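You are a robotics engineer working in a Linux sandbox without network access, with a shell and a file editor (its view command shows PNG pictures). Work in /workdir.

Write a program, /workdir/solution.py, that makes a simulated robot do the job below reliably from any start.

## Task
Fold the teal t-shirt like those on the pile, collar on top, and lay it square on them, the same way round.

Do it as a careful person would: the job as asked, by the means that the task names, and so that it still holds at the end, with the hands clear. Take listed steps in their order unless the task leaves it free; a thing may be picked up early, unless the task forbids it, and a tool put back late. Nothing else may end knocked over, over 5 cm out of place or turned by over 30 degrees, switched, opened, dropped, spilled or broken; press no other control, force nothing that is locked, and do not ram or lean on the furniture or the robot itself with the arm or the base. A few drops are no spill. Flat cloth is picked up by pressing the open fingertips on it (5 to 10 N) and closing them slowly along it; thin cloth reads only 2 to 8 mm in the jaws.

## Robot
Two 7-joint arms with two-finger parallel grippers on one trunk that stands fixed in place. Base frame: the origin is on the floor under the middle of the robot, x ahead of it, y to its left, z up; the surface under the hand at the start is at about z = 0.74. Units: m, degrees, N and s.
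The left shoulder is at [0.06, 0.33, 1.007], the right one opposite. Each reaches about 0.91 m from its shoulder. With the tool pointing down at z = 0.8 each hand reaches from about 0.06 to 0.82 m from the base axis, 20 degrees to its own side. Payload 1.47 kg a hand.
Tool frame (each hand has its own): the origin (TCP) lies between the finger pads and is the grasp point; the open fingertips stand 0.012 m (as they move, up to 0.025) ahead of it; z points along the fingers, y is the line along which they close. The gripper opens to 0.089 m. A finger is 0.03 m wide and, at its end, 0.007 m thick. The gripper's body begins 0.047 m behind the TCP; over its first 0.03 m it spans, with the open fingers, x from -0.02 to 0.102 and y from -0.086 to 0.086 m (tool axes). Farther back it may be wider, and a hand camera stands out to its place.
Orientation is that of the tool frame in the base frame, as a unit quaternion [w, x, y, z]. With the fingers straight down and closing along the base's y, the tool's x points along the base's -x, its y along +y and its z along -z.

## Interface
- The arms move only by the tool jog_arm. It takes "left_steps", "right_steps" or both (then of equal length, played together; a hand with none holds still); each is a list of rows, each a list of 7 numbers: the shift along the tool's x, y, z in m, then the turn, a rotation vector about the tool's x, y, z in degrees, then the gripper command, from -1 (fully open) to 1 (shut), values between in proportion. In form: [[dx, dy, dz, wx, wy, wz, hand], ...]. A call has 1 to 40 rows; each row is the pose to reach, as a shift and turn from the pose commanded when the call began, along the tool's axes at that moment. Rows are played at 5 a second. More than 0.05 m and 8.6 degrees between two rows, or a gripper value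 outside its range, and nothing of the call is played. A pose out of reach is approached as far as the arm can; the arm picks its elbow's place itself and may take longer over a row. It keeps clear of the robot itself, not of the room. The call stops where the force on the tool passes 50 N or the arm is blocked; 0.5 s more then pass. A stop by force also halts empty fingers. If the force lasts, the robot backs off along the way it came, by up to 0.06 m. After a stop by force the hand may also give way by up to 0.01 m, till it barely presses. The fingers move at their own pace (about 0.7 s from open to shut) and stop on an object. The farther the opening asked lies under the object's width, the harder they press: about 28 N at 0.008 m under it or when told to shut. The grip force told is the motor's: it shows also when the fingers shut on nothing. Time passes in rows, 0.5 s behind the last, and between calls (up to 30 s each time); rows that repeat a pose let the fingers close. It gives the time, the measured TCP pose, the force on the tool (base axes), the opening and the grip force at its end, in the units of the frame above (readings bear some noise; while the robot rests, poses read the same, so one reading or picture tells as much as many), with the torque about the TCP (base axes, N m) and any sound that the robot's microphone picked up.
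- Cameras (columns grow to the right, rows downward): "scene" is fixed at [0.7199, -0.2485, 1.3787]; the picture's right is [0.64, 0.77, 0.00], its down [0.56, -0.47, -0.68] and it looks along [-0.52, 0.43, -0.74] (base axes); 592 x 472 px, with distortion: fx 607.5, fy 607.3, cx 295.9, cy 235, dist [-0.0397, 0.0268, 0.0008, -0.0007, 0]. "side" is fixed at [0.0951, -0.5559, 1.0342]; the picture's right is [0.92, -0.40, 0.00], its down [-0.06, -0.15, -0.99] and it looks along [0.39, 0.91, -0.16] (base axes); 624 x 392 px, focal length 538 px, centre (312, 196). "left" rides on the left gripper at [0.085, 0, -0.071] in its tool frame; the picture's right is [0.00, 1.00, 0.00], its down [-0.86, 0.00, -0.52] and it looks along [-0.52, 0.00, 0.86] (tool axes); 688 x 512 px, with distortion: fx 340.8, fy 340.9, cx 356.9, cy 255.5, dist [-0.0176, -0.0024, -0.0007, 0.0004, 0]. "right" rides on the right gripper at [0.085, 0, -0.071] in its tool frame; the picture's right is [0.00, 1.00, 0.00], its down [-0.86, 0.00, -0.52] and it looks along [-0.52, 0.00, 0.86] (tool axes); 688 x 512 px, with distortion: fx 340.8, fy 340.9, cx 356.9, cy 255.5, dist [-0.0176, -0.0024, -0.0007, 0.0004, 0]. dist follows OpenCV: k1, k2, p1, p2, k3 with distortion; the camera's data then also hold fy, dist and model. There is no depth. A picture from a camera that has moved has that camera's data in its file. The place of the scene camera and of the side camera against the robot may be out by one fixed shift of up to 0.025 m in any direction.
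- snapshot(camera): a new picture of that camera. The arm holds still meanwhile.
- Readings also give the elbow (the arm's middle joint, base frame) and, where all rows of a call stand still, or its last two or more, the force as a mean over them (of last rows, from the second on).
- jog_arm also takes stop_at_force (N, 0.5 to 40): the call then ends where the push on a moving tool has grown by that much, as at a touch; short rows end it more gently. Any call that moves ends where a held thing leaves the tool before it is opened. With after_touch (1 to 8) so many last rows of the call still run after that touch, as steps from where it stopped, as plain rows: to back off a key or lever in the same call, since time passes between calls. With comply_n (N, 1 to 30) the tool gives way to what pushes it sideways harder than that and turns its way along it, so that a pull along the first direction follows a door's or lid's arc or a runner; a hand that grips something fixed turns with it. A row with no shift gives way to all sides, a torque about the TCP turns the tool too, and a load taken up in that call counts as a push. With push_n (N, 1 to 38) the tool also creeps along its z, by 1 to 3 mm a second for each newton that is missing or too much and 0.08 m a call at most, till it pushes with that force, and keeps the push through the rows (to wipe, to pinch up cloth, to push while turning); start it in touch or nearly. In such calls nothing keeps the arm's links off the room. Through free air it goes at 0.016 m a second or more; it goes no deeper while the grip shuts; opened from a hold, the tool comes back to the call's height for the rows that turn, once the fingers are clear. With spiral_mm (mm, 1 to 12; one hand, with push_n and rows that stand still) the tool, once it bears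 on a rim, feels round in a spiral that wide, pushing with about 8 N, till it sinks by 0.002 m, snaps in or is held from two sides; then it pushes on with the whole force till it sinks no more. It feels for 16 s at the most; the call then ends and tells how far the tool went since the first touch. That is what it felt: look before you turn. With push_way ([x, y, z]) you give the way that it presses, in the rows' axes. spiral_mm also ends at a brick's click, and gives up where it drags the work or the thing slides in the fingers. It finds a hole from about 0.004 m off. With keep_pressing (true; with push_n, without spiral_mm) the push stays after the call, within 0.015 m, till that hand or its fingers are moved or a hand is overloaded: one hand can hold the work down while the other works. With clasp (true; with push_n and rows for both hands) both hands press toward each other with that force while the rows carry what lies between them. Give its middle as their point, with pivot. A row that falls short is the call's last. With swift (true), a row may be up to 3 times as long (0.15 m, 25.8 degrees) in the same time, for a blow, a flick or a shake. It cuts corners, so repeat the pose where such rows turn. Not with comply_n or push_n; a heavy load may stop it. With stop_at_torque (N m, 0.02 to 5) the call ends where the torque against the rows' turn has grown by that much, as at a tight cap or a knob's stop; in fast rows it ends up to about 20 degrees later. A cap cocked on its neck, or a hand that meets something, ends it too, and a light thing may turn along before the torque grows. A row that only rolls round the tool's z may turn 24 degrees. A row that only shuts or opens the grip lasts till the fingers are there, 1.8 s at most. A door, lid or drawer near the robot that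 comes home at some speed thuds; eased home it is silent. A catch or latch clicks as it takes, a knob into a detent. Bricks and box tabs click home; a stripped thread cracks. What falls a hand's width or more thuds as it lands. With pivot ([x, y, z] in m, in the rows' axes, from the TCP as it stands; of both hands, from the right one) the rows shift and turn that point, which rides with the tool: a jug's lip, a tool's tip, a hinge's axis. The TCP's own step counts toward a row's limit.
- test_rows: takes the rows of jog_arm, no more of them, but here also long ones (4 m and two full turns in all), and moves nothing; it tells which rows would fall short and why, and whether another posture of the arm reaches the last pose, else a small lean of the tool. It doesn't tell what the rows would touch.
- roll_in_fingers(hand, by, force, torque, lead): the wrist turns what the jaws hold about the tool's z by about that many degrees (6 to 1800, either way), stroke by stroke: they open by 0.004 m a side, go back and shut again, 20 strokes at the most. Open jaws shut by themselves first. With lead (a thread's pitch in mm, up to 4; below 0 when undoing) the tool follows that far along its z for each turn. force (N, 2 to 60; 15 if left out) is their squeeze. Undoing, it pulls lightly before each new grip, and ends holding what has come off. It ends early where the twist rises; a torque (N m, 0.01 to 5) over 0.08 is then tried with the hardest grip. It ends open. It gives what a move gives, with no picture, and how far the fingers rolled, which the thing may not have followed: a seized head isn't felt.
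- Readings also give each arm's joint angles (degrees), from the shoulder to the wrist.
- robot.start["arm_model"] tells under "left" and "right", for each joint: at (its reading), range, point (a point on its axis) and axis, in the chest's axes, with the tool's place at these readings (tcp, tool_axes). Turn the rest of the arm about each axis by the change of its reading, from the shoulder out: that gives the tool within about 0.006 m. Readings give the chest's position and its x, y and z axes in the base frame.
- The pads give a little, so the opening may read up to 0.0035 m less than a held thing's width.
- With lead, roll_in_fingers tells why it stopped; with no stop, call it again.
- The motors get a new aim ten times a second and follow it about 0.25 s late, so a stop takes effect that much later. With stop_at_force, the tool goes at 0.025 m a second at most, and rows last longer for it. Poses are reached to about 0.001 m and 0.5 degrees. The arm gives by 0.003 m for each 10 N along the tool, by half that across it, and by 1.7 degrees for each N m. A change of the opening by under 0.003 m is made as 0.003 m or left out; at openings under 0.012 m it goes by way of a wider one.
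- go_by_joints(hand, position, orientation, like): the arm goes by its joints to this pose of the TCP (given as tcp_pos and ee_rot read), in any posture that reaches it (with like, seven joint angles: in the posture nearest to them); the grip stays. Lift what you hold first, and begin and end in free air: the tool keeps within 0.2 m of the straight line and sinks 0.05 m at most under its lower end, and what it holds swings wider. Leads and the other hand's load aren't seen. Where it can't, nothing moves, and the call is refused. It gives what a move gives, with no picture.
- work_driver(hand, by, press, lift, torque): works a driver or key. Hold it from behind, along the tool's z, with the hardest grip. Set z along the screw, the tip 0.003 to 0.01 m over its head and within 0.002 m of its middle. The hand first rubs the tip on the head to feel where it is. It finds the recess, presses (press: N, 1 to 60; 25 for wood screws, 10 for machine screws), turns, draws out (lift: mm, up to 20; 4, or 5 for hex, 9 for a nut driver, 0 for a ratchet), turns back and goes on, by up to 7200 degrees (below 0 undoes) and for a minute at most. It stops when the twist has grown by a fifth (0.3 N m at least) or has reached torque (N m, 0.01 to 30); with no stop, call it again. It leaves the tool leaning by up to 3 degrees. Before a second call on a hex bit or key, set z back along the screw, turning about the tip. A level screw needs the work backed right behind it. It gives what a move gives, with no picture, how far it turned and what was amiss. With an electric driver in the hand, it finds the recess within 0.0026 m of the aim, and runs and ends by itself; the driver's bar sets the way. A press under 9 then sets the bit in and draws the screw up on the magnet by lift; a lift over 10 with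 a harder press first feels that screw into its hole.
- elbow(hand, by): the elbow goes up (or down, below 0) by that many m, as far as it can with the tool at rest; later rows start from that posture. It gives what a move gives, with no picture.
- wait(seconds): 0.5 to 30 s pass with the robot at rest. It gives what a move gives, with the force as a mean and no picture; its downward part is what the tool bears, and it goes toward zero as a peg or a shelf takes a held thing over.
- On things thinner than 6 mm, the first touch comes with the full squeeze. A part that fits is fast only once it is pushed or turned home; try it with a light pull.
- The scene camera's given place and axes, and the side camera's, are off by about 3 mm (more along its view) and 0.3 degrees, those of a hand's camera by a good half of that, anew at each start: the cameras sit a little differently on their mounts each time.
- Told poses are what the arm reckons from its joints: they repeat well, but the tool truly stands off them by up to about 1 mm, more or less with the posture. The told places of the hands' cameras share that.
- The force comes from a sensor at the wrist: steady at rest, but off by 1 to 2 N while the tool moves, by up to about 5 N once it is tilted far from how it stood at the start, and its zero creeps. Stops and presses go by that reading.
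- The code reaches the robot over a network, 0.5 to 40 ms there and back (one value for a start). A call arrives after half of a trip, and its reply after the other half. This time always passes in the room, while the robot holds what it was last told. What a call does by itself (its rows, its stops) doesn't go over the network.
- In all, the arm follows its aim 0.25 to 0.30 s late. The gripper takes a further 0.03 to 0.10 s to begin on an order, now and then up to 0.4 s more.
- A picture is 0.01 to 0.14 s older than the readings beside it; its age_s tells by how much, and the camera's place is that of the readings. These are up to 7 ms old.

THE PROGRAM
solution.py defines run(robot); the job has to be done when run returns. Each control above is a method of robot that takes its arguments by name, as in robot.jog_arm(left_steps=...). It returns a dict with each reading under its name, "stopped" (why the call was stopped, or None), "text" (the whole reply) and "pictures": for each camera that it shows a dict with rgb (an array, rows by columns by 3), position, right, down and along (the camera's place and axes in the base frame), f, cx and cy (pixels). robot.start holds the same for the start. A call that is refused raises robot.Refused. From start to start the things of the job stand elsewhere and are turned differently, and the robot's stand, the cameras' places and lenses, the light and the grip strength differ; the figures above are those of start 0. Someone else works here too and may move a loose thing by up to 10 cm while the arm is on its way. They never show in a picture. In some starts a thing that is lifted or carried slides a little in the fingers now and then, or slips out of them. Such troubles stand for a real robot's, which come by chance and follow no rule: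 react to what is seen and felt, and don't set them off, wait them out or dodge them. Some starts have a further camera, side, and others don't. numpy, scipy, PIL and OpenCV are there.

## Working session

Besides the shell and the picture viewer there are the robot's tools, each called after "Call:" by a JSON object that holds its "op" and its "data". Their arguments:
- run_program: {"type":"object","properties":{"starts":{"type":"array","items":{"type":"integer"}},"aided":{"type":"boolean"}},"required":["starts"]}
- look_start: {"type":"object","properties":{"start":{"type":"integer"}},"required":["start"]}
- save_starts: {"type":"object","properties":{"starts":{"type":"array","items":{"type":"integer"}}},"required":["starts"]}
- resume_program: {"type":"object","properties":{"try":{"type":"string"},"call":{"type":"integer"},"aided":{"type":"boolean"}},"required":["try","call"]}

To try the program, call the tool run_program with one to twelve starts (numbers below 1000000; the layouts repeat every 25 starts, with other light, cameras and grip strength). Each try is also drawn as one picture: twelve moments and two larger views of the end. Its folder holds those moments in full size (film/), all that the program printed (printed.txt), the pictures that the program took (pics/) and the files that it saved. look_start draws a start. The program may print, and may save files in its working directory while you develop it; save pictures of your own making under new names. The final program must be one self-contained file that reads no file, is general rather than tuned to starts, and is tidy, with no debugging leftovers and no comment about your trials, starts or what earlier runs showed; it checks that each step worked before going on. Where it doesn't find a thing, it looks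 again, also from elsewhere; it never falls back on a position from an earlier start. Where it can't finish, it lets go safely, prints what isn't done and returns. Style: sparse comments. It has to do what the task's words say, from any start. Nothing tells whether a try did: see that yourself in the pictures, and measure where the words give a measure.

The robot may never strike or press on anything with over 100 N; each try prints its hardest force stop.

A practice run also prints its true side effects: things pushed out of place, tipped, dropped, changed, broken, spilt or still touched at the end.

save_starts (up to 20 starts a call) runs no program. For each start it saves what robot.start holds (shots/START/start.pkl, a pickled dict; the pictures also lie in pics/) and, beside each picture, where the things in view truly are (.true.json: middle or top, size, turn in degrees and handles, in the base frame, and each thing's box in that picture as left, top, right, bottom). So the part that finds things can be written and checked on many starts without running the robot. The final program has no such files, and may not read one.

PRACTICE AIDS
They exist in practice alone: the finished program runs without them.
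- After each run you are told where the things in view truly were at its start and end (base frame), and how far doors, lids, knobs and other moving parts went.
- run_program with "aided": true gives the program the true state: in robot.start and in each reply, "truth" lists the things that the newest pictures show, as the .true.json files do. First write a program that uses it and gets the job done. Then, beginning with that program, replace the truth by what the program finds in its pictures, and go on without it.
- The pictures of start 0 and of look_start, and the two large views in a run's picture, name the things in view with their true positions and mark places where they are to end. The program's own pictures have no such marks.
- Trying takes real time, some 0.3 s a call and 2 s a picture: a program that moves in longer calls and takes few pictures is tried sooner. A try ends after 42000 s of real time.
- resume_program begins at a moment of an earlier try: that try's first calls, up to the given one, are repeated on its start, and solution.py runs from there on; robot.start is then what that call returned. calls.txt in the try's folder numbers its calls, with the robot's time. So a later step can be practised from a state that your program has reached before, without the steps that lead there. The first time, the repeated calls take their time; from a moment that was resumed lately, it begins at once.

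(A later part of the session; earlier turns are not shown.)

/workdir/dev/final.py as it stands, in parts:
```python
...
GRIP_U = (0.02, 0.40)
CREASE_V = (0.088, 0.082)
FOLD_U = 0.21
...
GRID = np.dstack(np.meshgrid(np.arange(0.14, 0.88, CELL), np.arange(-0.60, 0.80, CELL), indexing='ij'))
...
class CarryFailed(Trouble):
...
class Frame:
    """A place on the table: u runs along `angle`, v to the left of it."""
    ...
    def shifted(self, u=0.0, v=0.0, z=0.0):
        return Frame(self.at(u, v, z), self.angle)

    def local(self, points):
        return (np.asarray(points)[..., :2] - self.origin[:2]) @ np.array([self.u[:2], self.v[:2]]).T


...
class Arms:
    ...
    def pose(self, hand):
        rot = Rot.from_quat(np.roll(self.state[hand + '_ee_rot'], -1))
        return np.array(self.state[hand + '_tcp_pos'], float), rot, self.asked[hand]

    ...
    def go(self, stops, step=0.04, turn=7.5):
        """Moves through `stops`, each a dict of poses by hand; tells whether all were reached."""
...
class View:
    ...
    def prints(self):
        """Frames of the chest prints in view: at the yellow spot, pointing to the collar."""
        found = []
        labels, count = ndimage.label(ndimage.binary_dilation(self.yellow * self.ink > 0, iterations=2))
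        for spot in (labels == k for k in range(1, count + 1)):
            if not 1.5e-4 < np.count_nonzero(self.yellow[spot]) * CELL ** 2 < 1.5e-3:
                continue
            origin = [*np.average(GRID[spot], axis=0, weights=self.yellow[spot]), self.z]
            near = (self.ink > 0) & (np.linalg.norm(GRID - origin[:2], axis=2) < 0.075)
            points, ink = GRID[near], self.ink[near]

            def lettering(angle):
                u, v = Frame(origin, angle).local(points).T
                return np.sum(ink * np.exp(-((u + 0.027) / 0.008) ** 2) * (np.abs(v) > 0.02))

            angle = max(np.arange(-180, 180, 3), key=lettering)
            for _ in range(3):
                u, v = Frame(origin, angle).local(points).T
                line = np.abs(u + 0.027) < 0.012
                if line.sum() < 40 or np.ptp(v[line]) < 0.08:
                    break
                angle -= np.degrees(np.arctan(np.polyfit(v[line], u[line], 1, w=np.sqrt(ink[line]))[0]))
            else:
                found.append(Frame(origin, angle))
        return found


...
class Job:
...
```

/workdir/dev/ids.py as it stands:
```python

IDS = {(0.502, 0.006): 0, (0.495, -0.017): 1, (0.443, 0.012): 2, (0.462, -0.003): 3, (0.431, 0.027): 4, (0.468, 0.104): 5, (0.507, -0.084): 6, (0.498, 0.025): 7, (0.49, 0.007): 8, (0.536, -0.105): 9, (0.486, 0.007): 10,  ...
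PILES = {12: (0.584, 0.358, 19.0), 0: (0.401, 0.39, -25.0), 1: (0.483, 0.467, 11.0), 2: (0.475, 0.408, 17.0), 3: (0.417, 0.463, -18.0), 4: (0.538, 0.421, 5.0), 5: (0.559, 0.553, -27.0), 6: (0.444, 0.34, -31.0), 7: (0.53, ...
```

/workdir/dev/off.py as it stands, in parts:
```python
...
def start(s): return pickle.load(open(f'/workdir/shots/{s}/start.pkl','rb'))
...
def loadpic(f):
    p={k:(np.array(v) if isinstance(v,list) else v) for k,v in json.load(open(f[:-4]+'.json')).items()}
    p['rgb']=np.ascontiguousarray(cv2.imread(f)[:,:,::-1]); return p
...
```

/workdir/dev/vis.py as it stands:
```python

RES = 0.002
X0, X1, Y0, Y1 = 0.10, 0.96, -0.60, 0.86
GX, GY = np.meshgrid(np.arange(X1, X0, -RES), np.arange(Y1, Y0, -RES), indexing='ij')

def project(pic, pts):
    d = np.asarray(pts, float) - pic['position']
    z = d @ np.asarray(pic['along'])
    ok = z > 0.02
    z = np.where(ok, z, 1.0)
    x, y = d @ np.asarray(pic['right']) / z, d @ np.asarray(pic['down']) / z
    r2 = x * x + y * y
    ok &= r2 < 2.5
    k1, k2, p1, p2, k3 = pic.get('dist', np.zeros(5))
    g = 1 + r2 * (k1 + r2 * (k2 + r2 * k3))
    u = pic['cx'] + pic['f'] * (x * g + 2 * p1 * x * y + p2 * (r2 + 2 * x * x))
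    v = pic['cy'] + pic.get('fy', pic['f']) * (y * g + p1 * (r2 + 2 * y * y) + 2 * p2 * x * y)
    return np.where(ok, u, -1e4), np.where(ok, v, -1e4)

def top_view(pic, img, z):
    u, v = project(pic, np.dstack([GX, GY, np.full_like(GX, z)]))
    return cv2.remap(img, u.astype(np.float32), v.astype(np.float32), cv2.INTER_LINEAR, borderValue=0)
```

View /workdir/my/fin.png

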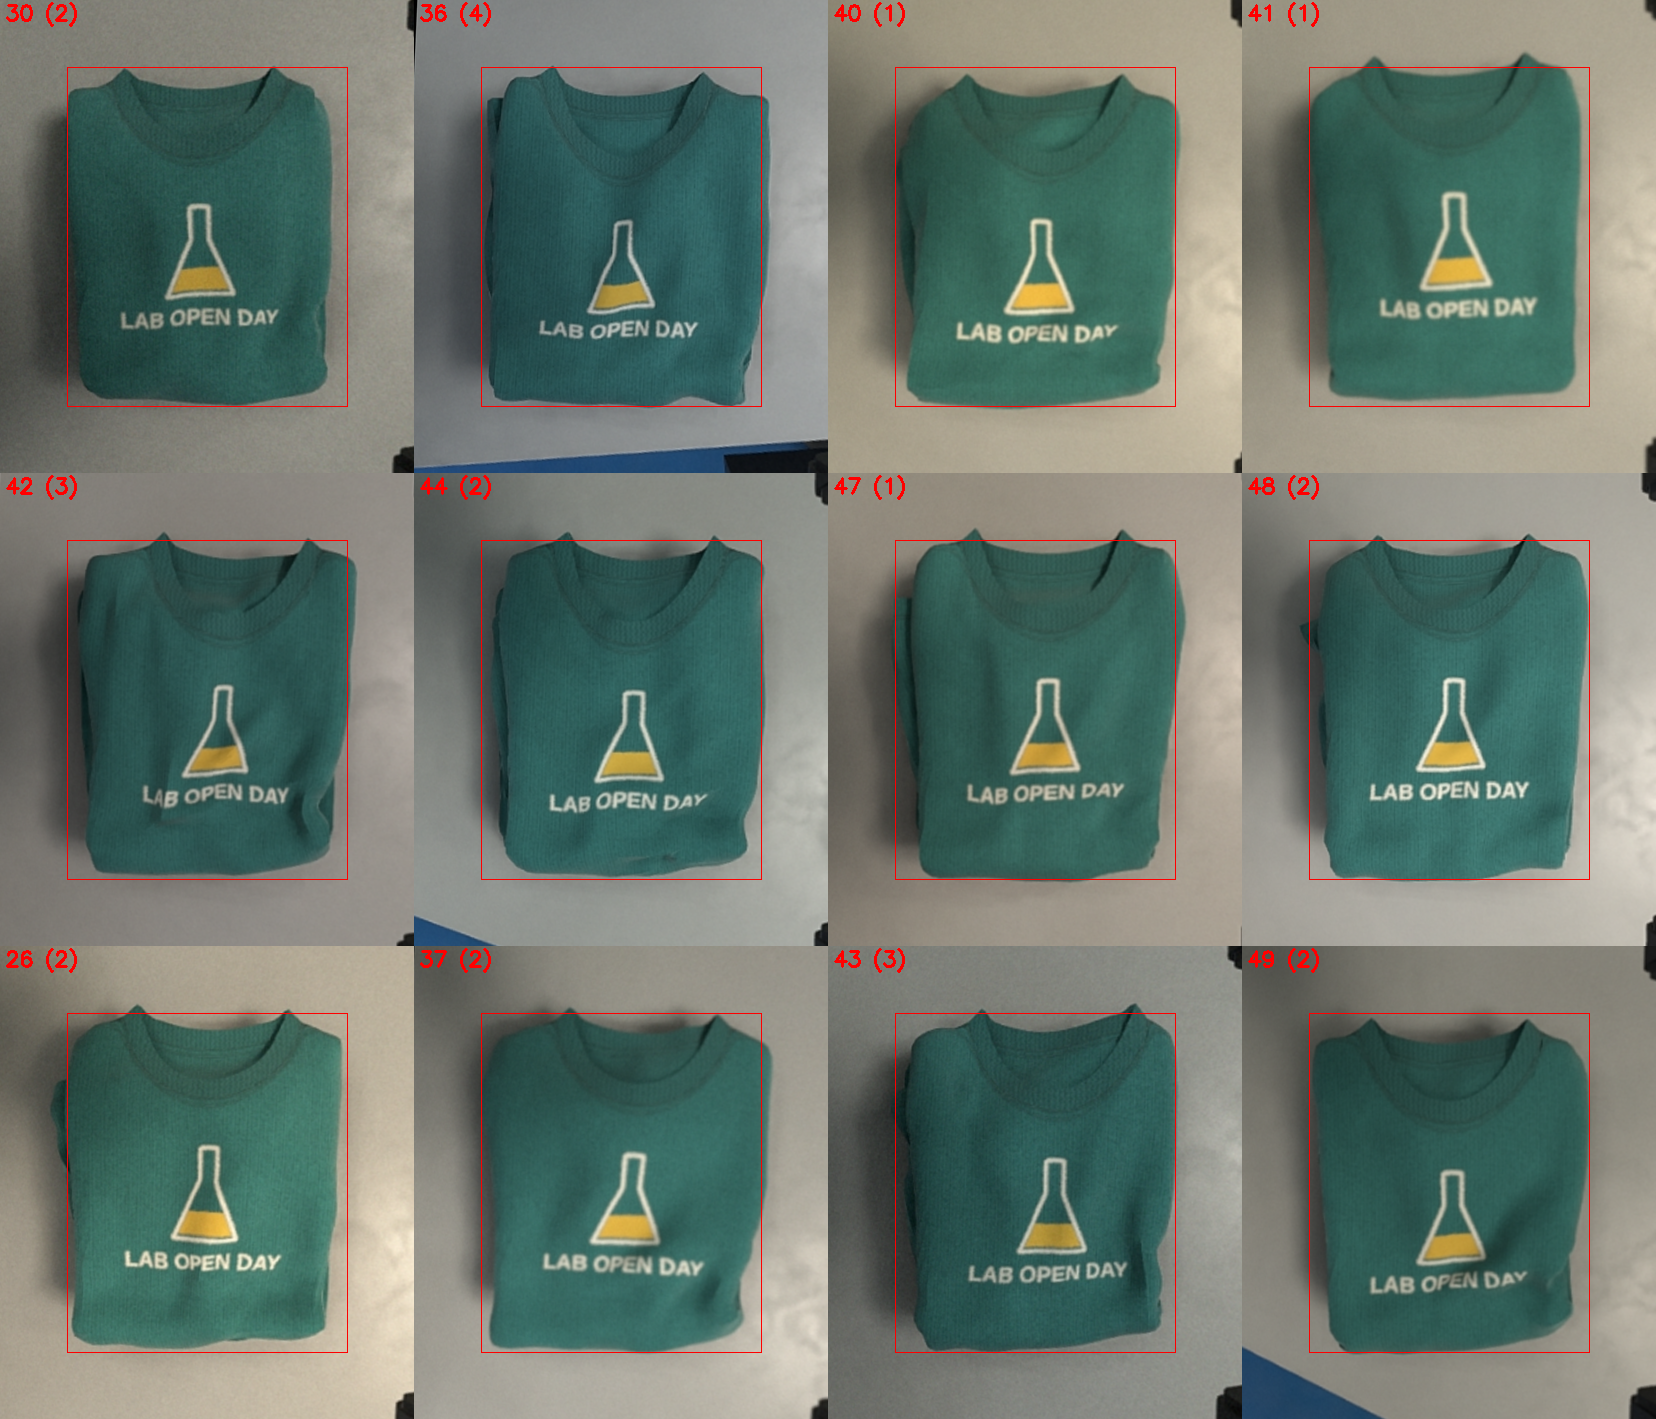

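View /workdir/runs/017_start42/film.png

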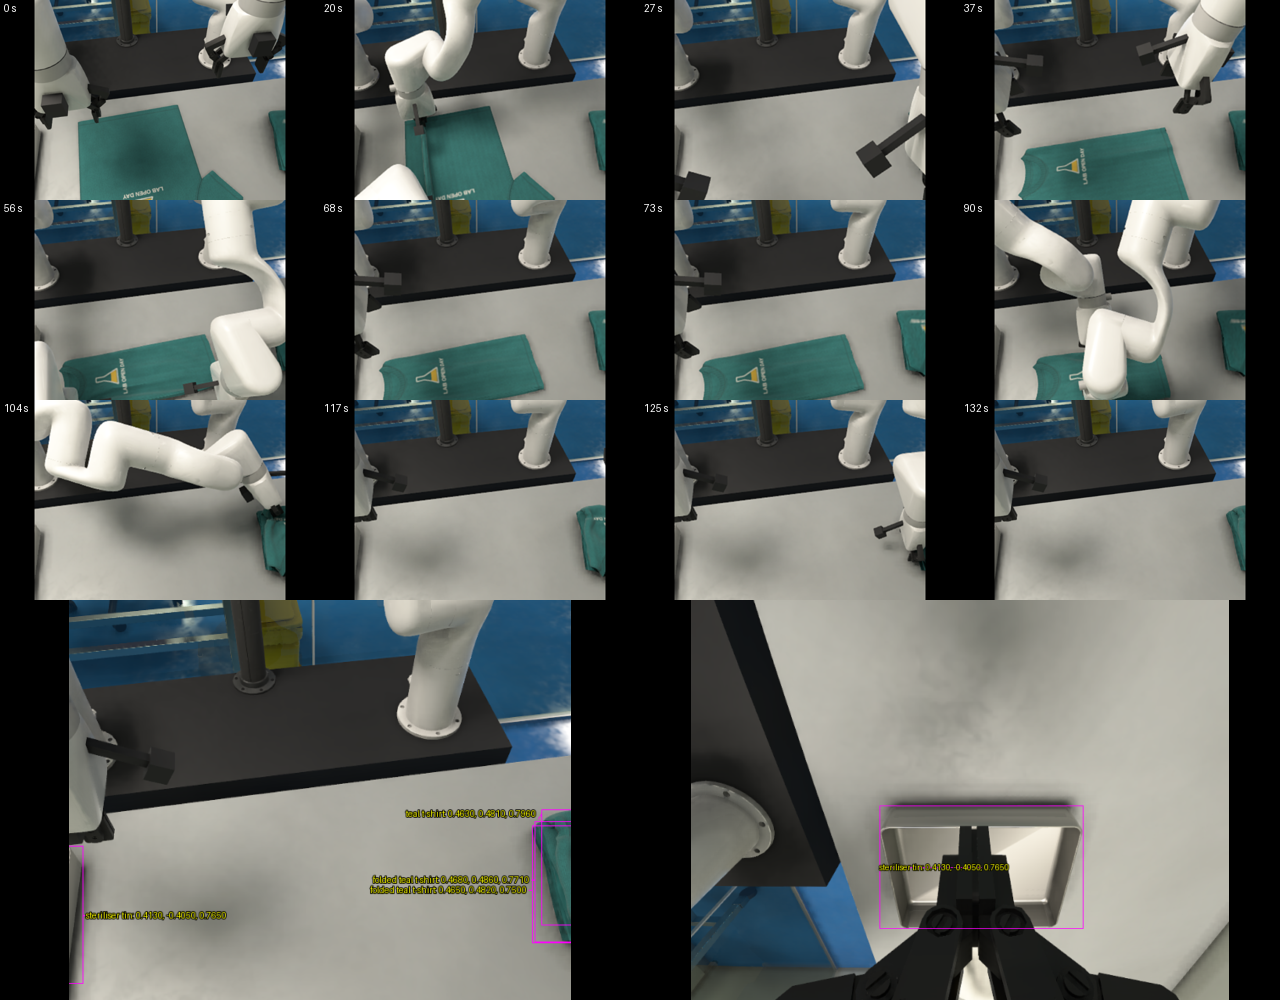

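Call:
{"op": "run_program", "data": {"starts": [731500,48202,905328,12779,264006,580157,99933,417684,36110,650263,222214,873045]}}

```text
start 731500: the program ran to its end; ended at 94 s after 47 calls; force stops 0; side effects: none; picture: runs/018_start731500/film.png
truly, at the start (base frame, m): teal t-shirt middle [0.502, 0.006, 0.742], its own corners (two of the hem, then the upper outer ends) [[0.274, 0.177, 0.742], [0.267, -0.156, 0.742], [0.611, -0.249, 0.743], [0.622, 0.255, 0.743]], the middle of its top edge [0.705, 0.001, 0.742], 100% lying open; folded teal t-shirt middle [0.401, 0.39, 0.771], turned -115.0 degrees; steriliser tin middle [0.413, -0.405, 0.765], turned -90.0 degrees; folded teal t-shirt middle [0.4, 0.399, 0.75], turned -117.0 degrees
truly, at the end (base frame, m): teal t-shirt middle [0.39, 0.389, 0.797], its own corners (two of the hem, then the upper outer ends) [[0.478, 0.383, 0.791], [0.449, 0.3, 0.793], [0.447, 0.415, 0.793], [0.408, 0.337, 0.795]], the middle of its top edge [0.489, 0.345, 0.785], 25% lying open; folded teal t-shirt middle [0.401, 0.39, 0.771], turned -115.0 degrees; folded teal t-shirt middle [0.4, 0.399, 0.75], turned -117.0 degrees; steriliser tin middle [0.413, -0.405, 0.765], turned -90.0 degrees
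Not done: folding the shirt and laying it square on the pile; the folded shirt is on the pile, but not square on it

start 48202: the program ran to its end; ended at 95 s after 47 calls; force stops 0; side effects: none; picture: runs/018_start48202/film.png
truly, at the start (base frame, m): teal t-shirt middle [0.443, 0.012, 0.742], its own corners (two of the hem, then the upper outer ends) [[0.207, 0.171, 0.742], [0.217, -0.162, 0.742], [0.565, -0.237, 0.743], [0.55, 0.268, 0.743]], the middle of its top edge [0.646, 0.018, 0.742], 100% lying open; folded teal t-shirt middle [0.475, 0.408, 0.771], turned -73.0 degrees; folded teal t-shirt middle [0.473, 0.415, 0.75], turned -75.0 degrees; steriliser tin middle [0.413, -0.405, 0.765], turned -90.0 degrees
truly, at the end (base frame, m): teal t-shirt middle [0.468, 0.403, 0.796], its own corners (two of the hem, then the upper outer ends) [[0.54, 0.459, 0.793], [0.571, 0.395, 0.787], [0.518, 0.453, 0.795], [0.523, 0.365, 0.806]], the middle of its top edge [0.573, 0.433, 0.783], 27% lying open; steriliser tin middle [0.413, -0.405, 0.765], turned -90.0 degrees
The shirt lies folded on the pile.

start 905328: the program ran to its end; ended at 105 s after 52 calls; force stops 0; side effects: none; picture: runs/018_start905328/film.png
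truly, at the start (base frame, m): teal t-shirt middle [0.462, -0.003, 0.742], its own corners (two of the hem, then the upper outer ends) [[0.225, 0.155, 0.742], [0.237, -0.178, 0.742], [0.586, -0.251, 0.743], [0.565, 0.252, 0.743]], the middle of its top edge [0.665, 0.005, 0.742], 100% lying open; folded teal t-shirt middle [0.417, 0.463, 0.771], turned -108.0 degrees; steriliser tin middle [0.413, -0.405, 0.765], turned -90.0 degrees; folded teal t-shirt middle [0.415, 0.468, 0.75], turned -111.0 degrees
truly, at the end (base frame, m): teal t-shirt middle [0.411, 0.465, 0.795], its own corners (two of the hem, then the upper outer ends) [[0.496, 0.484, 0.785], [0.485, 0.381, 0.786], [0.489, 0.476, 0.788], [0.442, 0.402, 0.795]], the middle of its top edge [0.52, 0.427, 0.783], 28% lying open; folded teal t-shirt middle [0.417, 0.463, 0.771], turned -108.0 degrees; folded teal t-shirt middle [0.415, 0.468, 0.75], turned -111.0 degrees; steriliser tin middle [0.413, -0.405, 0.765], turned -90.0 degrees
The shirt lies folded on the pile.

start 12779: the program ran to its end; ended at 111 s after 57 calls; force stops 0; side effects: none; picture: runs/018_start12779/film.png
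truly, at the start (base frame, m): teal t-shirt middle [0.431, 0.027, 0.742], its own corners (two of the hem, then the upper outer ends) [[0.199, 0.193, 0.742], [0.2, -0.14, 0.742], [0.547, -0.225, 0.743], [0.545, 0.279, 0.743]], the middle of its top edge [0.634, 0.027, 0.742], 100% lying open; steriliser tin middle [0.413, -0.405, 0.765], turned -90.0 degrees; folded teal t-shirt middle [0.538, 0.421, 0.771], turned -85.0 degrees; folded teal t-shirt middle [0.539, 0.427, 0.75], turned -88.0 degrees
truly, at the end (base frame, m): teal t-shirt middle [0.528, 0.411, 0.795], its own corners (two of the hem, then the upper outer ends) [[0.611, 0.496, 0.788], [0.642, 0.369, 0.786], [0.58, 0.448, 0.787], [0.57, 0.369, 0.796]], the middle of its top edge [0.641, 0.416, 0.783], 27% lying open; folded teal t-shirt middle [0.538, 0.421, 0.771], turned -85.0 degrees; folded teal t-shirt middle [0.539, 0.427, 0.75], turned -88.0 degrees; steriliser tin middle [0.413, -0.405, 0.765], turned -90.0 degrees
The shirt lies folded on the pile.

start 264006: the program ran to its end; ended at 97 s after 47 calls; force stops 0; side effects: none; picture: runs/018_start264006/film.png
truly, at the start (base frame, m): teal t-shirt middle [0.507, -0.084, 0.742], its own corners (two of the hem, then the upper outer ends) [[0.271, 0.075, 0.742], [0.281, -0.258, 0.742], [0.629, -0.333, 0.743], [0.613, 0.172, 0.743]], the middle of its top edge [0.71, -0.078, 0.742], 100% lying open; folded teal t-shirt middle [0.444, 0.34, 0.771], turned -121.0 degrees; folded teal t-shirt middle [0.442, 0.348, 0.75], turned -123.0 degrees; steriliser tin middle [0.413, -0.505, 0.765], turned -90.0 degrees
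truly, at the end (base frame, m): teal t-shirt middle [0.438, 0.346, 0.796], its own corners (two of the hem, then the upper outer ends) [[0.532, 0.336, 0.787], [0.492, 0.249, 0.786], [0.476, 0.349, 0.787], [0.456, 0.284, 0.794]], the middle of its top edge [0.545, 0.288, 0.783], 28% lying open; folded teal t-shirt middle [0.444, 0.34, 0.771], turned -121.0 degrees; folded teal t-shirt middle [0.442, 0.348, 0.75], turned -123.0 degrees; steriliser tin middle [0.413, -0.505, 0.765], turned -90.0 degrees
The shirt lies folded on the pile.

start 580157: the program ran to its end; ended at 108 s after 52 calls; force stops 0; side effects: none; picture: runs/018_start580157/film.png
truly, at the start (base frame, m): teal t-shirt middle [0.498, 0.025, 0.742], its own corners (two of the hem, then the upper outer ends) [[0.28, 0.209, 0.742], [0.254, -0.123, 0.742], [0.593, -0.235, 0.743], [0.632, 0.268, 0.743]], the middle of its top edge [0.7, 0.01, 0.742], 100% lying open; folded teal t-shirt middle [0.53, 0.422, 0.771], turned -104.0 degrees; steriliser tin middle [0.413, -0.405, 0.765], turned -90.0 degrees; folded teal t-shirt middle [0.528, 0.424, 0.75], turned -106.0 degrees
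truly, at the end (base frame, m): teal t-shirt middle [0.523, 0.424, 0.795], its own corners (two of the hem, then the upper outer ends) [[0.612, 0.448, 0.789], [0.594, 0.332, 0.787], [0.573, 0.434, 0.787], [0.567, 0.374, 0.795]], the middle of its top edge [0.634, 0.396, 0.783], 28% lying open; folded teal t-shirt middle [0.53, 0.422, 0.771], turned -104.0 degrees; folded teal t-shirt middle [0.528, 0.424, 0.75], turned -106.0 degrees; steriliser tin middle [0.413, -0.405, 0.765], turned -90.0 degrees
The shirt lies folded on the pile.

start 99933: the program ran to its end; ended at 113 s after 52 calls; force stops 0; side effects: none; picture: runs/018_start99933/film.png
truly, at the start (base frame, m): teal t-shirt middle [0.49, 0.007, 0.742], its own corners (two of the hem, then the upper outer ends) [[0.29, 0.21, 0.742], [0.234, -0.119, 0.742], [0.56, -0.261, 0.743], [0.645, 0.236, 0.743]], the middle of its top edge [0.69, -0.027, 0.742], 100% lying open; folded teal t-shirt middle [0.449, 0.454, 0.771], turned -86.0 degrees; folded teal t-shirt middle [0.449, 0.46, 0.75], turned -88.0 degrees; steriliser tin middle [0.413, -0.405, 0.765], turned -90.0 degrees
truly, at the end (base frame, m): teal t-shirt middle [0.444, 0.453, 0.795], its own corners (two of the hem, then the upper outer ends) [[0.518, 0.519, 0.797], [0.533, 0.434, 0.794], [0.49, 0.49, 0.786], [0.503, 0.42, 0.809]], the middle of its top edge [0.56, 0.456, 0.783], 28% lying open; folded teal t-shirt middle [0.449, 0.454, 0.771], turned -86.0 degrees; folded teal t-shirt middle [0.449, 0.46, 0.75], turned -88.0 degrees; steriliser tin middle [0.413, -0.405, 0.765], turned -90.0 degrees
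The shirt lies folded on the pile.

start 417684: the program ran to its end; ended at 99 s after 47 calls; force stops 0; side effects: none; picture: runs/018_start417684/film.png
truly, at the start (base frame, m): teal t-shirt middle [0.536, -0.105, 0.742], its own corners (two of the hem, then the upper outer ends) [[0.319, 0.08, 0.742], [0.292, -0.252, 0.742], [0.63, -0.365, 0.743], [0.671, 0.137, 0.743]], the middle of its top edge [0.738, -0.121, 0.742], 100% lying open; folded teal t-shirt middle [0.422, 0.32, 0.771], turned -88.0 degrees; folded teal t-shirt middle [0.42, 0.324, 0.75], turned -90.0 degrees; steriliser tin middle [0.463, -0.505, 0.765], turned -90.0 degrees
truly, at the end (base frame, m): teal t-shirt middle [0.415, 0.322, 0.798], its own corners (two of the hem, then the upper outer ends) [[0.484, 0.377, 0.786], [0.5, 0.29, 0.795], [0.456, 0.342, 0.795], [0.45, 0.292, 0.797]], the middle of its top edge [0.524, 0.324, 0.783], 26% lying open; folded teal t-shirt middle [0.422, 0.32, 0.771], turned -88.0 degrees; folded teal t-shirt middle [0.42, 0.324, 0.75], turned -90.0 degrees; steriliser tin middle [0.463, -0.505, 0.765], turned -90.0 degrees
The shirt lies folded on the pile.

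start 36110: the program ran to its end; ended at 112 s after 52 calls; force stops 0; side effects: none; picture: runs/018_start36110/film.png
truly, at the start (base frame, m): teal t-shirt middle [0.486, 0.007, 0.742], its own corners (two of the hem, then the upper outer ends) [[0.231, 0.135, 0.742], [0.284, -0.194, 0.742], [0.639, -0.224, 0.743], [0.559, 0.274, 0.743]], the middle of its top edge [0.686, 0.039, 0.742], 100% lying open; folded teal t-shirt middle [0.492, 0.434, 0.771], turned -113.0 degrees; folded teal t-shirt middle [0.491, 0.443, 0.75], turned -116.0 degrees; steriliser tin middle [0.413, -0.405, 0.765], turned -90.0 degrees
truly, at the end (base frame, m): teal t-shirt middle [0.488, 0.436, 0.794], its own corners (two of the hem, then the upper outer ends) [[0.598, 0.455, 0.792], [0.556, 0.371, 0.798], [0.547, 0.457, 0.788], [0.513, 0.376, 0.799]], the middle of its top edge [0.596, 0.398, 0.783], 28% lying open; folded teal t-shirt middle [0.492, 0.434, 0.771], turned -113.0 degrees; folded teal t-shirt middle [0.491, 0.443, 0.75], turned -116.0 degrees; steriliser tin middle [0.413, -0.405, 0.765], turned -90.0 degrees
The shirt lies folded on the pile.

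start 650263: the program ran to its end; ended at 100 s after 47 calls; force stops 0; side effects: none; picture: runs/018_start650263/film.png
truly, at the start (base frame, m): teal t-shirt middle [0.509, -0.03, 0.742], its own corners (two of the hem, then the upper outer ends) [[0.275, 0.132, 0.742], [0.28, -0.2, 0.742], [0.628, -0.28, 0.743], [0.619, 0.224, 0.743]], the middle of its top edge [0.712, -0.027, 0.742], 100% lying open; folded teal t-shirt middle [0.518, 0.41, 0.771], turned -110.0 degrees; folded teal t-shirt middle [0.516, 0.417, 0.75], turned -112.0 degrees; steriliser tin middle [0.413, -0.405, 0.765], turned -90.0 degrees
truly, at the end (base frame, m): teal t-shirt middle [0.509, 0.41, 0.798], its own corners (two of the hem, then the upper outer ends) [[0.608, 0.399, 0.79], [0.58, 0.347, 0.788], [0.568, 0.439, 0.791], [0.52, 0.358, 0.804]], the middle of its top edge [0.614, 0.376, 0.783], 25% lying open; folded teal t-shirt middle [0.518, 0.41, 0.771], turned -110.0 degrees; folded teal t-shirt middle [0.516, 0.417, 0.75], turned -112.0 degrees; steriliser tin middle [0.413, -0.405, 0.765], turned -90.0 degrees
The shirt lies folded on the pile.

start 222214: the program ran to its end; ended at 94 s after 47 calls; force stops 0; side effects: none; picture: runs/018_start222214/film.png
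truly, at the start (base frame, m): teal t-shirt middle [0.515, -0.078, 0.742], its own corners (two of the hem, then the upper outer ends) [[0.261, 0.051, 0.742], [0.312, -0.278, 0.742], [0.667, -0.31, 0.743], [0.59, 0.189, 0.743]], the middle of its top edge [0.716, -0.047, 0.742], 100% lying open; folded teal t-shirt middle [0.443, 0.321, 0.771], turned -105.0 degrees; folded teal t-shirt middle [0.441, 0.324, 0.75], turned -108.0 degrees; steriliser tin middle [0.413, -0.505, 0.765], turned -90.0 degrees
truly, at the end (base frame, m): teal t-shirt middle [0.433, 0.319, 0.796], its own corners (two of the hem, then the upper outer ends) [[0.52, 0.348, 0.793], [0.496, 0.263, 0.803], [0.494, 0.332, 0.788], [0.463, 0.262, 0.802]], the middle of its top edge [0.538, 0.286, 0.783], 27% lying open; folded teal t-shirt middle [0.443, 0.321, 0.771], turned -105.0 degrees; folded teal t-shirt middle [0.441, 0.324, 0.75], turned -108.0 degrees; steriliser tin middle [0.413, -0.505, 0.765], turned -90.0 degrees
The shirt lies folded on the pile.

start 873045: the program ran to its end; ended at 128 s after 72 calls; force stops 0; side effects: none; picture: runs/018_start873045/film.png
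truly, at the start (base frame, m): teal t-shirt middle [0.468, -0.003, 0.742], its own corners (two of the hem, then the upper outer ends) [[0.244, 0.173, 0.742], [0.23, -0.16, 0.742], [0.572, -0.26, 0.743], [0.593, 0.244, 0.743]], the middle of its top edge [0.671, -0.012, 0.742], 100% lying open; folded teal t-shirt middle [0.556, 0.397, 0.771], turned -71.0 degrees; steriliser tin middle [0.413, -0.405, 0.765], turned -90.0 degrees; folded teal t-shirt middle [0.554, 0.403, 0.75], turned -73.0 degrees
truly, at the end (base frame, m): teal t-shirt middle [0.548, 0.399, 0.795], its own corners (two of the hem, then the upper outer ends) [[0.608, 0.451, 0.791], [0.66, 0.392, 0.791], [0.588, 0.443, 0.8], [0.616, 0.387, 0.795]], the middle of its top edge [0.649, 0.441, 0.783], 27% lying open; folded teal t-shirt middle [0.551, 0.4, 0.771], turned -69.0 degrees; folded teal t-shirt middle [0.549, 0.399, 0.75], turned -70.0 degrees; steriliser tin middle [0.413, -0.405, 0.765], turned -90.0 degrees
The shirt lies folded on the pile.
```

```bash
cd /workdir; cmp solution.py dev/final.py && echo same; python3 dev/fin.py 018 731500 48202 905328 12779 264006 580157 99933 417684 36110 650263 222214 873045:0.551,0.4,-69
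```

```text
same
731500 looks 1 print [([4.0, -7.0], 119.1)] beyond collar/left/fold/right [-1, -10, -2, 4] size [226.0, 183.0]
48202 looks 1 print [([4.0, -2.0], 0.5)] beyond collar/left/fold/right [-5, 0, -1, 3] size [224.0, 193.0]
905328 looks 2 print [([3.0, 2.0], 2.3)] beyond collar/left/fold/right [0, 4, 3, 5] size [231.0, 198.0]
12779 looks 3 print [([2.0, -11.0], 2.3)] beyond collar/left/fold/right [-3, 8, 0, 12] size [227.0, 208.0]
264006 looks 1 print [([13.0, -3.0], 6.7)] beyond collar/left/fold/right [8, -3, 0, -3] size [237.0, 183.0]
580157 looks 2 print [([13.0, 2.0], 0.0)] beyond collar/left/fold/right [4, 2, -1, 5] size [231.0, 196.0]
99933 looks 2 print [([14.0, -5.0], 2.7)] beyond collar/left/fold/right [5, 3, -2, -4] size [232.0, 188.0]
417684 looks 1 print [([9.0, -10.0], 4.3)] beyond collar/left/fold/right [-4, 6, 3, -4] size [228.0, 190.0]
36110 looks 2 print [([9.0, 4.0], 4.5)] beyond collar/left/fold/right [1, 12, -3, -2] size [228.0, 199.0]
650263 looks 1 print [([7.0, 1.0], 1.3)] beyond collar/left/fold/right [-5, -6, -2, -7] size [223.0, 177.0]
222214 looks 1 print [([4.0, -2.0], 3.0)] beyond collar/left/fold/right [-3, 3, 3, 8] size [229.0, 200.0]
873045 looks 4 print [([10.0, 0.0], 1.7)] beyond collar/left/fold/right [7, 0, -4, 1] size [232.0, 191.0]
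```

View /workdir/my/fin.png

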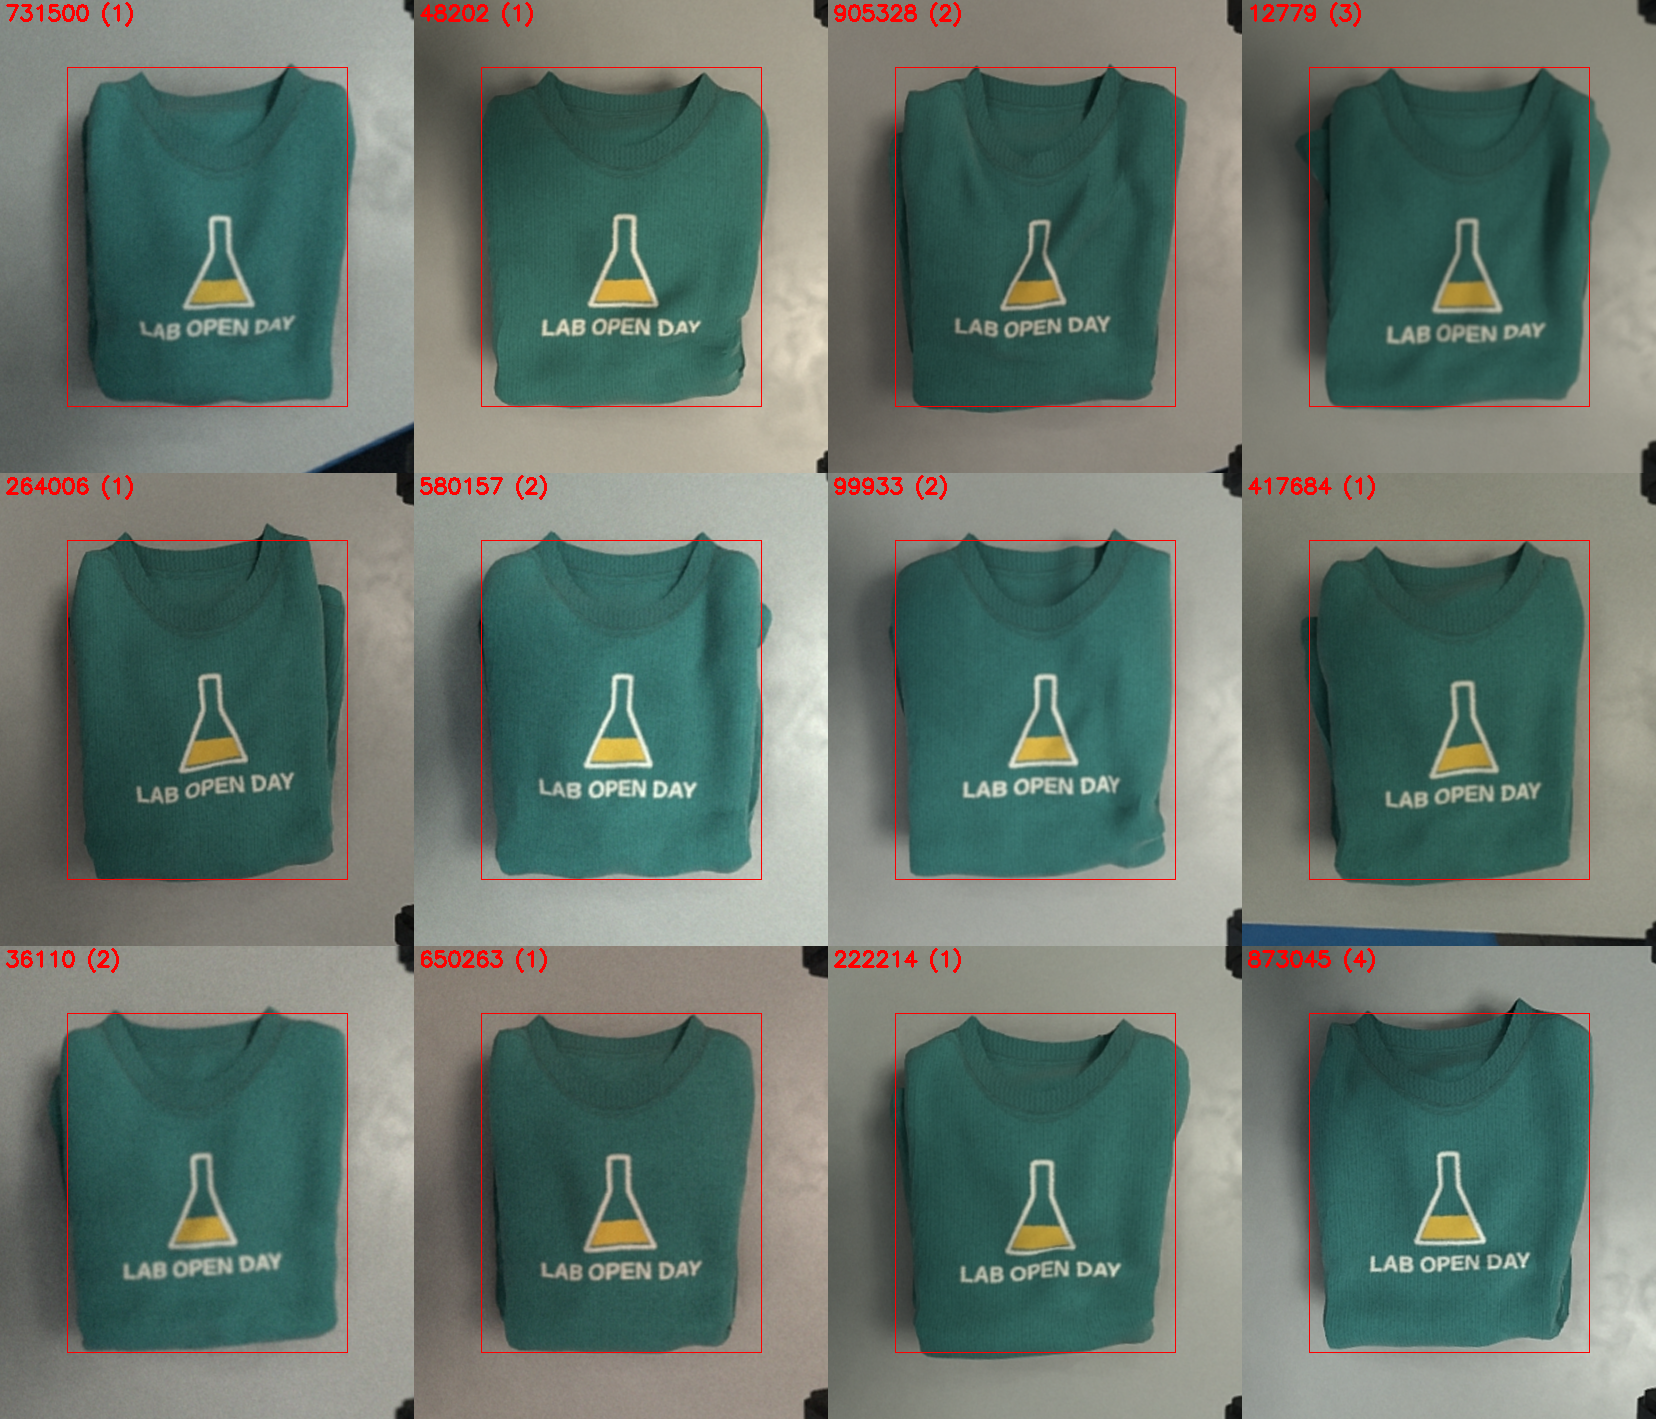

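```bash
cd /workdir; cat > /tmp/ink.py <<'E'
exec(open('/workdir/dev/off.py').read()); exec(open('/workdir/dev/ids.py').read())
S={}; exec(open('/workdir/dev/final.py').read(),S); Frame=S['Frame']; GRID=S['GRID']
ims=[]
for s in (731500,580157,99933,48202):
    f=sorted(glob.glob(f'/workdir/runs/018_start{s}/pics/*_left.png'))[-1]; p=loadpic(f)
    v=S['View'](p,0.796); px,py,_=PILES[s%25]
    i,j=int((px-0.14)/0.002),int((py+0.6)/0.002)
    k=v.ink[i-75:i+75,j-75:j+75][::-1,::-1]; print(s,k.max(),np.percentile(k[k>0],[25,50,75,90]),(k>0).sum())
    ims.append(cv2.resize(np.clip(np.sqrt(k/k.max())*255,0,255).astype(np.uint8),None,fx=2.6,fy=2.6,interpolation=0))
cv2.imwrite('/workdir/my/ink.png',np.hstack(ims))
E
python3 /tmp/ink.py
```

```text
731500 109.53124 [30.17916298 57.28446198 82.87656403 98.497258  ] 590
580157 137.26007 [ 41.96866608  78.28728485 109.62549591 127.51537933] 618
99933 131.31085 [ 38.67351151  73.82042694  97.10054779 112.89089508] 619
48202 129.52765 [ 40.24205399  74.21722412 104.31118774 123.68308716] 600
```

View /workdir/my/ink.png

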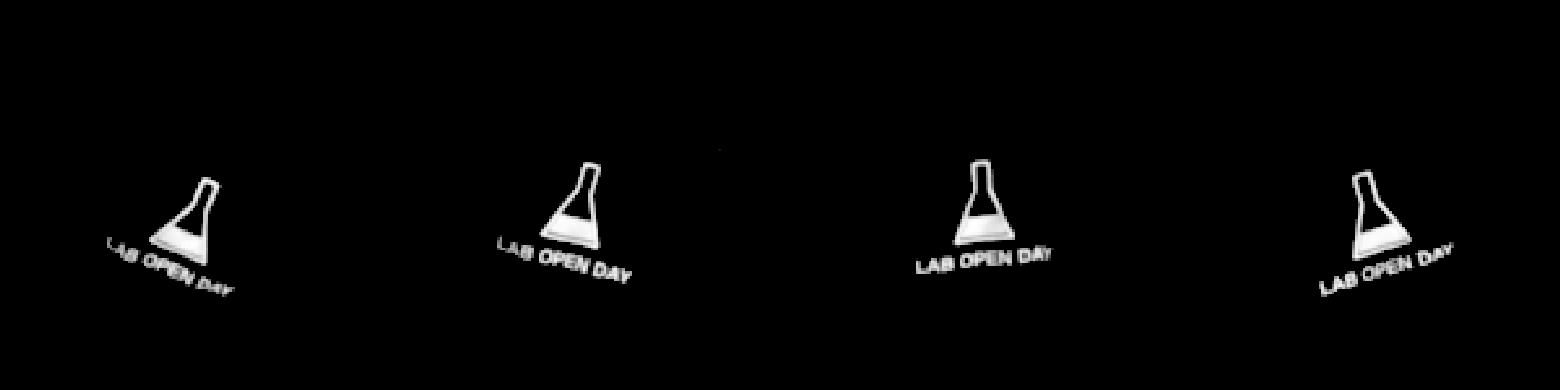

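```bash
cd /workdir; cp dev/final.py dev/old/final_018.py; python3 - <<'E'
s=open('dev/final.py').read()
a="""            def lettering(angle):
                u, v = Frame(origin, angle).local(points).T
                return np.sum(ink * np.exp(-((u + 0.027) / 0.008) ** 2) * (np.abs(v) > 0.02))

            angle = max(np.arange(-180, 180, 3), key=lettering)
"""
b="""            def explained(angle):
                u, v = Frame(origin, angle).local(points).T
                lettering = np.exp(-((u + 0.027) / 0.009) ** 4)
                flask = (u > -0.017) & (np.abs(v) < np.maximum(0.022 - 0.45 * u, 0.011))
                return np.sum(np.sqrt(ink) * np.maximum(lettering, flask))

            angle = max(np.arange(-180, 180, 3), key=explained)
"""
assert a in s
open('dev/final.py','w').write(s.replace(a,b))
E
cat > /tmp/cmp.py <<'E'
exec(open('/workdir/dev/off.py').read())
from multiprocessing import Pool
O={}; exec(open('/workdir/dev/old/final_018.py').read(),O)
src=open('/workdir/dev/final.py').read().replace("            angle = max(np.arange(-180, 180, 3), key=explained)\n","""            angle = max(np.arange(-180, 180, 3), key=explained)
            other = max(explained(a) for a in angle + np.arange(45, 316, 3)); tot = np.sqrt(ink).sum(); best = explained(angle)
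            u, v = Frame(origin, angle).local(points).T
            oldf = lambda a: (lambda u, v: np.sum(ink * np.exp(-((u + 0.027) / 0.008) ** 2) * (np.abs(v) > 0.02)))(*Frame(origin, a).local(points).T)
            oldm = max(oldf(a) for a in angle + np.arange(45, 316, 3)) / max(oldf(angle), 1)
""").replace("found.append(Frame(origin, angle))","found.append(Frame(origin, angle)); found[-1].q = (best / tot, other / tot, oldm)")
N={}; exec(src,N)
def one(f):
    p=loadpic(f); out=[]
    for z in (0.745,0.772,0.796):
        o=O['View'](p,z).prints(); n=N['View'](p,z).prints()
        out.append((f[14:],z,[(m.origin[:2],m.angle) for m in o],[(m.origin[:2],m.angle,m.q) for m in n]))
    return out
fs=[f for r in ('016','017','018') for c in ('left','right') for f in glob.glob(f'/workdir/runs/{r}_start*/pics/*_{c}.png') if '/000_' not in f]
with Pool(8) as P: R=[x for y in P.map(one,fs) for x in y]
pickle.dump(R,open('/tmp/cmp.pkl','wb')); Q=[]
for f,z,o,n in R:
    Q+=[m[2] for m in n]
    if len(o)!=len(n) or any(abs((a[1]-b[1]+180)%360-180)>1.5 for a,b in zip(o,n)): print(f,z,[round(a[1],1) for a in o],[(round(b[1],1),np.round(b[2],2).tolist()) for b in n])
Q=np.array(Q); print(len(fs),len(Q)); print('best',np.percentile(Q[:,0],[0,1,5,50]).round(2),'gap',np.percentile(Q[:,0]-Q[:,1],[0,1,5,50]).round(2),'old ratio',np.percentile(Q[:,2],[50,95,99,100]).round(2))
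E
OMP_NUM_THREADS=1 timeout 560 python3 /tmp/cmp.py | tail -50
```

```text
017_start37/pics/020_left.png 0.745 [137.3] [(20.0, [0.96, 0.78, 1.07])]
017_start37/pics/020_left.png 0.772 [137.6] [(20.0, [0.98, 0.8, 1.02])]
018_start731500/pics/060_left.png 0.796 [94.1] [(-21.6, [0.97, 0.78, 1.09])]
743 1506
best [0.87 0.9  0.91 0.96] gap [0.12 0.14 0.16 0.23] old ratio [0.57 0.85 0.94 1.09]
```

```bash
cd /workdir; sed -i 's/^CREASE_V = (0.088, 0.082)/CREASE_V = (0.084, 0.082)/' dev/final.py; cat > dev/faults.py <<'E'

FAULTS = {0: ['take0'], 2: ['take1'], 3: ['take2'], 6: ['look1', 'look2'], 7: ['take0', 'look0'], 8: ['take2', 'look2b'],
          9: ['slip0'], 10: ['slip1'], 13: ['slip2'], 14: ['pile'], 16: ['far'], 22: []}
_init, _take, _rec, _carry, _now = Job.__init__, Job.take, Job.recognise, Job.carry, Job.pile_now
def init(self, robot):
    _init(self, robot)
    T = [t for t in robot.start['truth'] if t['name'] == 'teal t-shirt'][0]
    self.faults = list(FAULTS[IDS[tuple(T['centre'][:2])]]); self.folds = 0; self.took = []; print(self.faults)
def hit(self, name):
    if name in self.faults:
        self.faults.remove(name); print('FAULT', name, 't=%.0f' % self.arms.state['clock']); return True
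def take(self, stop, folds, shirt):
    self.folds = folds; self.took.append(folds); self.carries = 0
    if hit(self, 'take%d' % folds): shirt = shirt.shifted(0.05, 0.05)
    r = _take(self, stop, folds, shirt); print('take', folds, r); return r
def rec(self, guesses):
    r = _rec(self, guesses)
    if r and guesses and (hit(self, 'look%d' % r[0]) or 2 in self.took and hit(self, 'look2b')): r = None
    print('look', len(guesses), r and (r[0], r[1].origin.round(3).tolist(), round(r[1].angle))); return r
def carry(self, stops, step, turn=7.5):
    self.carries += 1
    if self.carries == 1 and hit(self, 'slip%d' % self.folds):
        n = max(len(stops) // 3, 1); _carry(self, stops[:n], step, turn); self.trail += stops[n:]
        p, r, _ = self.arms.pose('right'); self.arms.go([{'right': (p, r, 0.04)}] * 4)
        raise CarryFailed('the shirt could not be carried')
    _carry(self, stops, step, turn)
def now(self, pile):
    r = _now(self, pile)
    if hit(self, 'pile'): return r.shifted(-0.04, -0.05)
    if hit(self, 'far'): return r.shifted(0.06, 0.08)
    return r
Job.__init__, Job.take, Job.recognise, Job.carry, Job.pile_now = init, take, rec, carry, now
E
cat dev/final.py dev/ids.py dev/faults.py > solution.py; python3 -m py_compile solution.py && echo ok
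```

```text
ok
```

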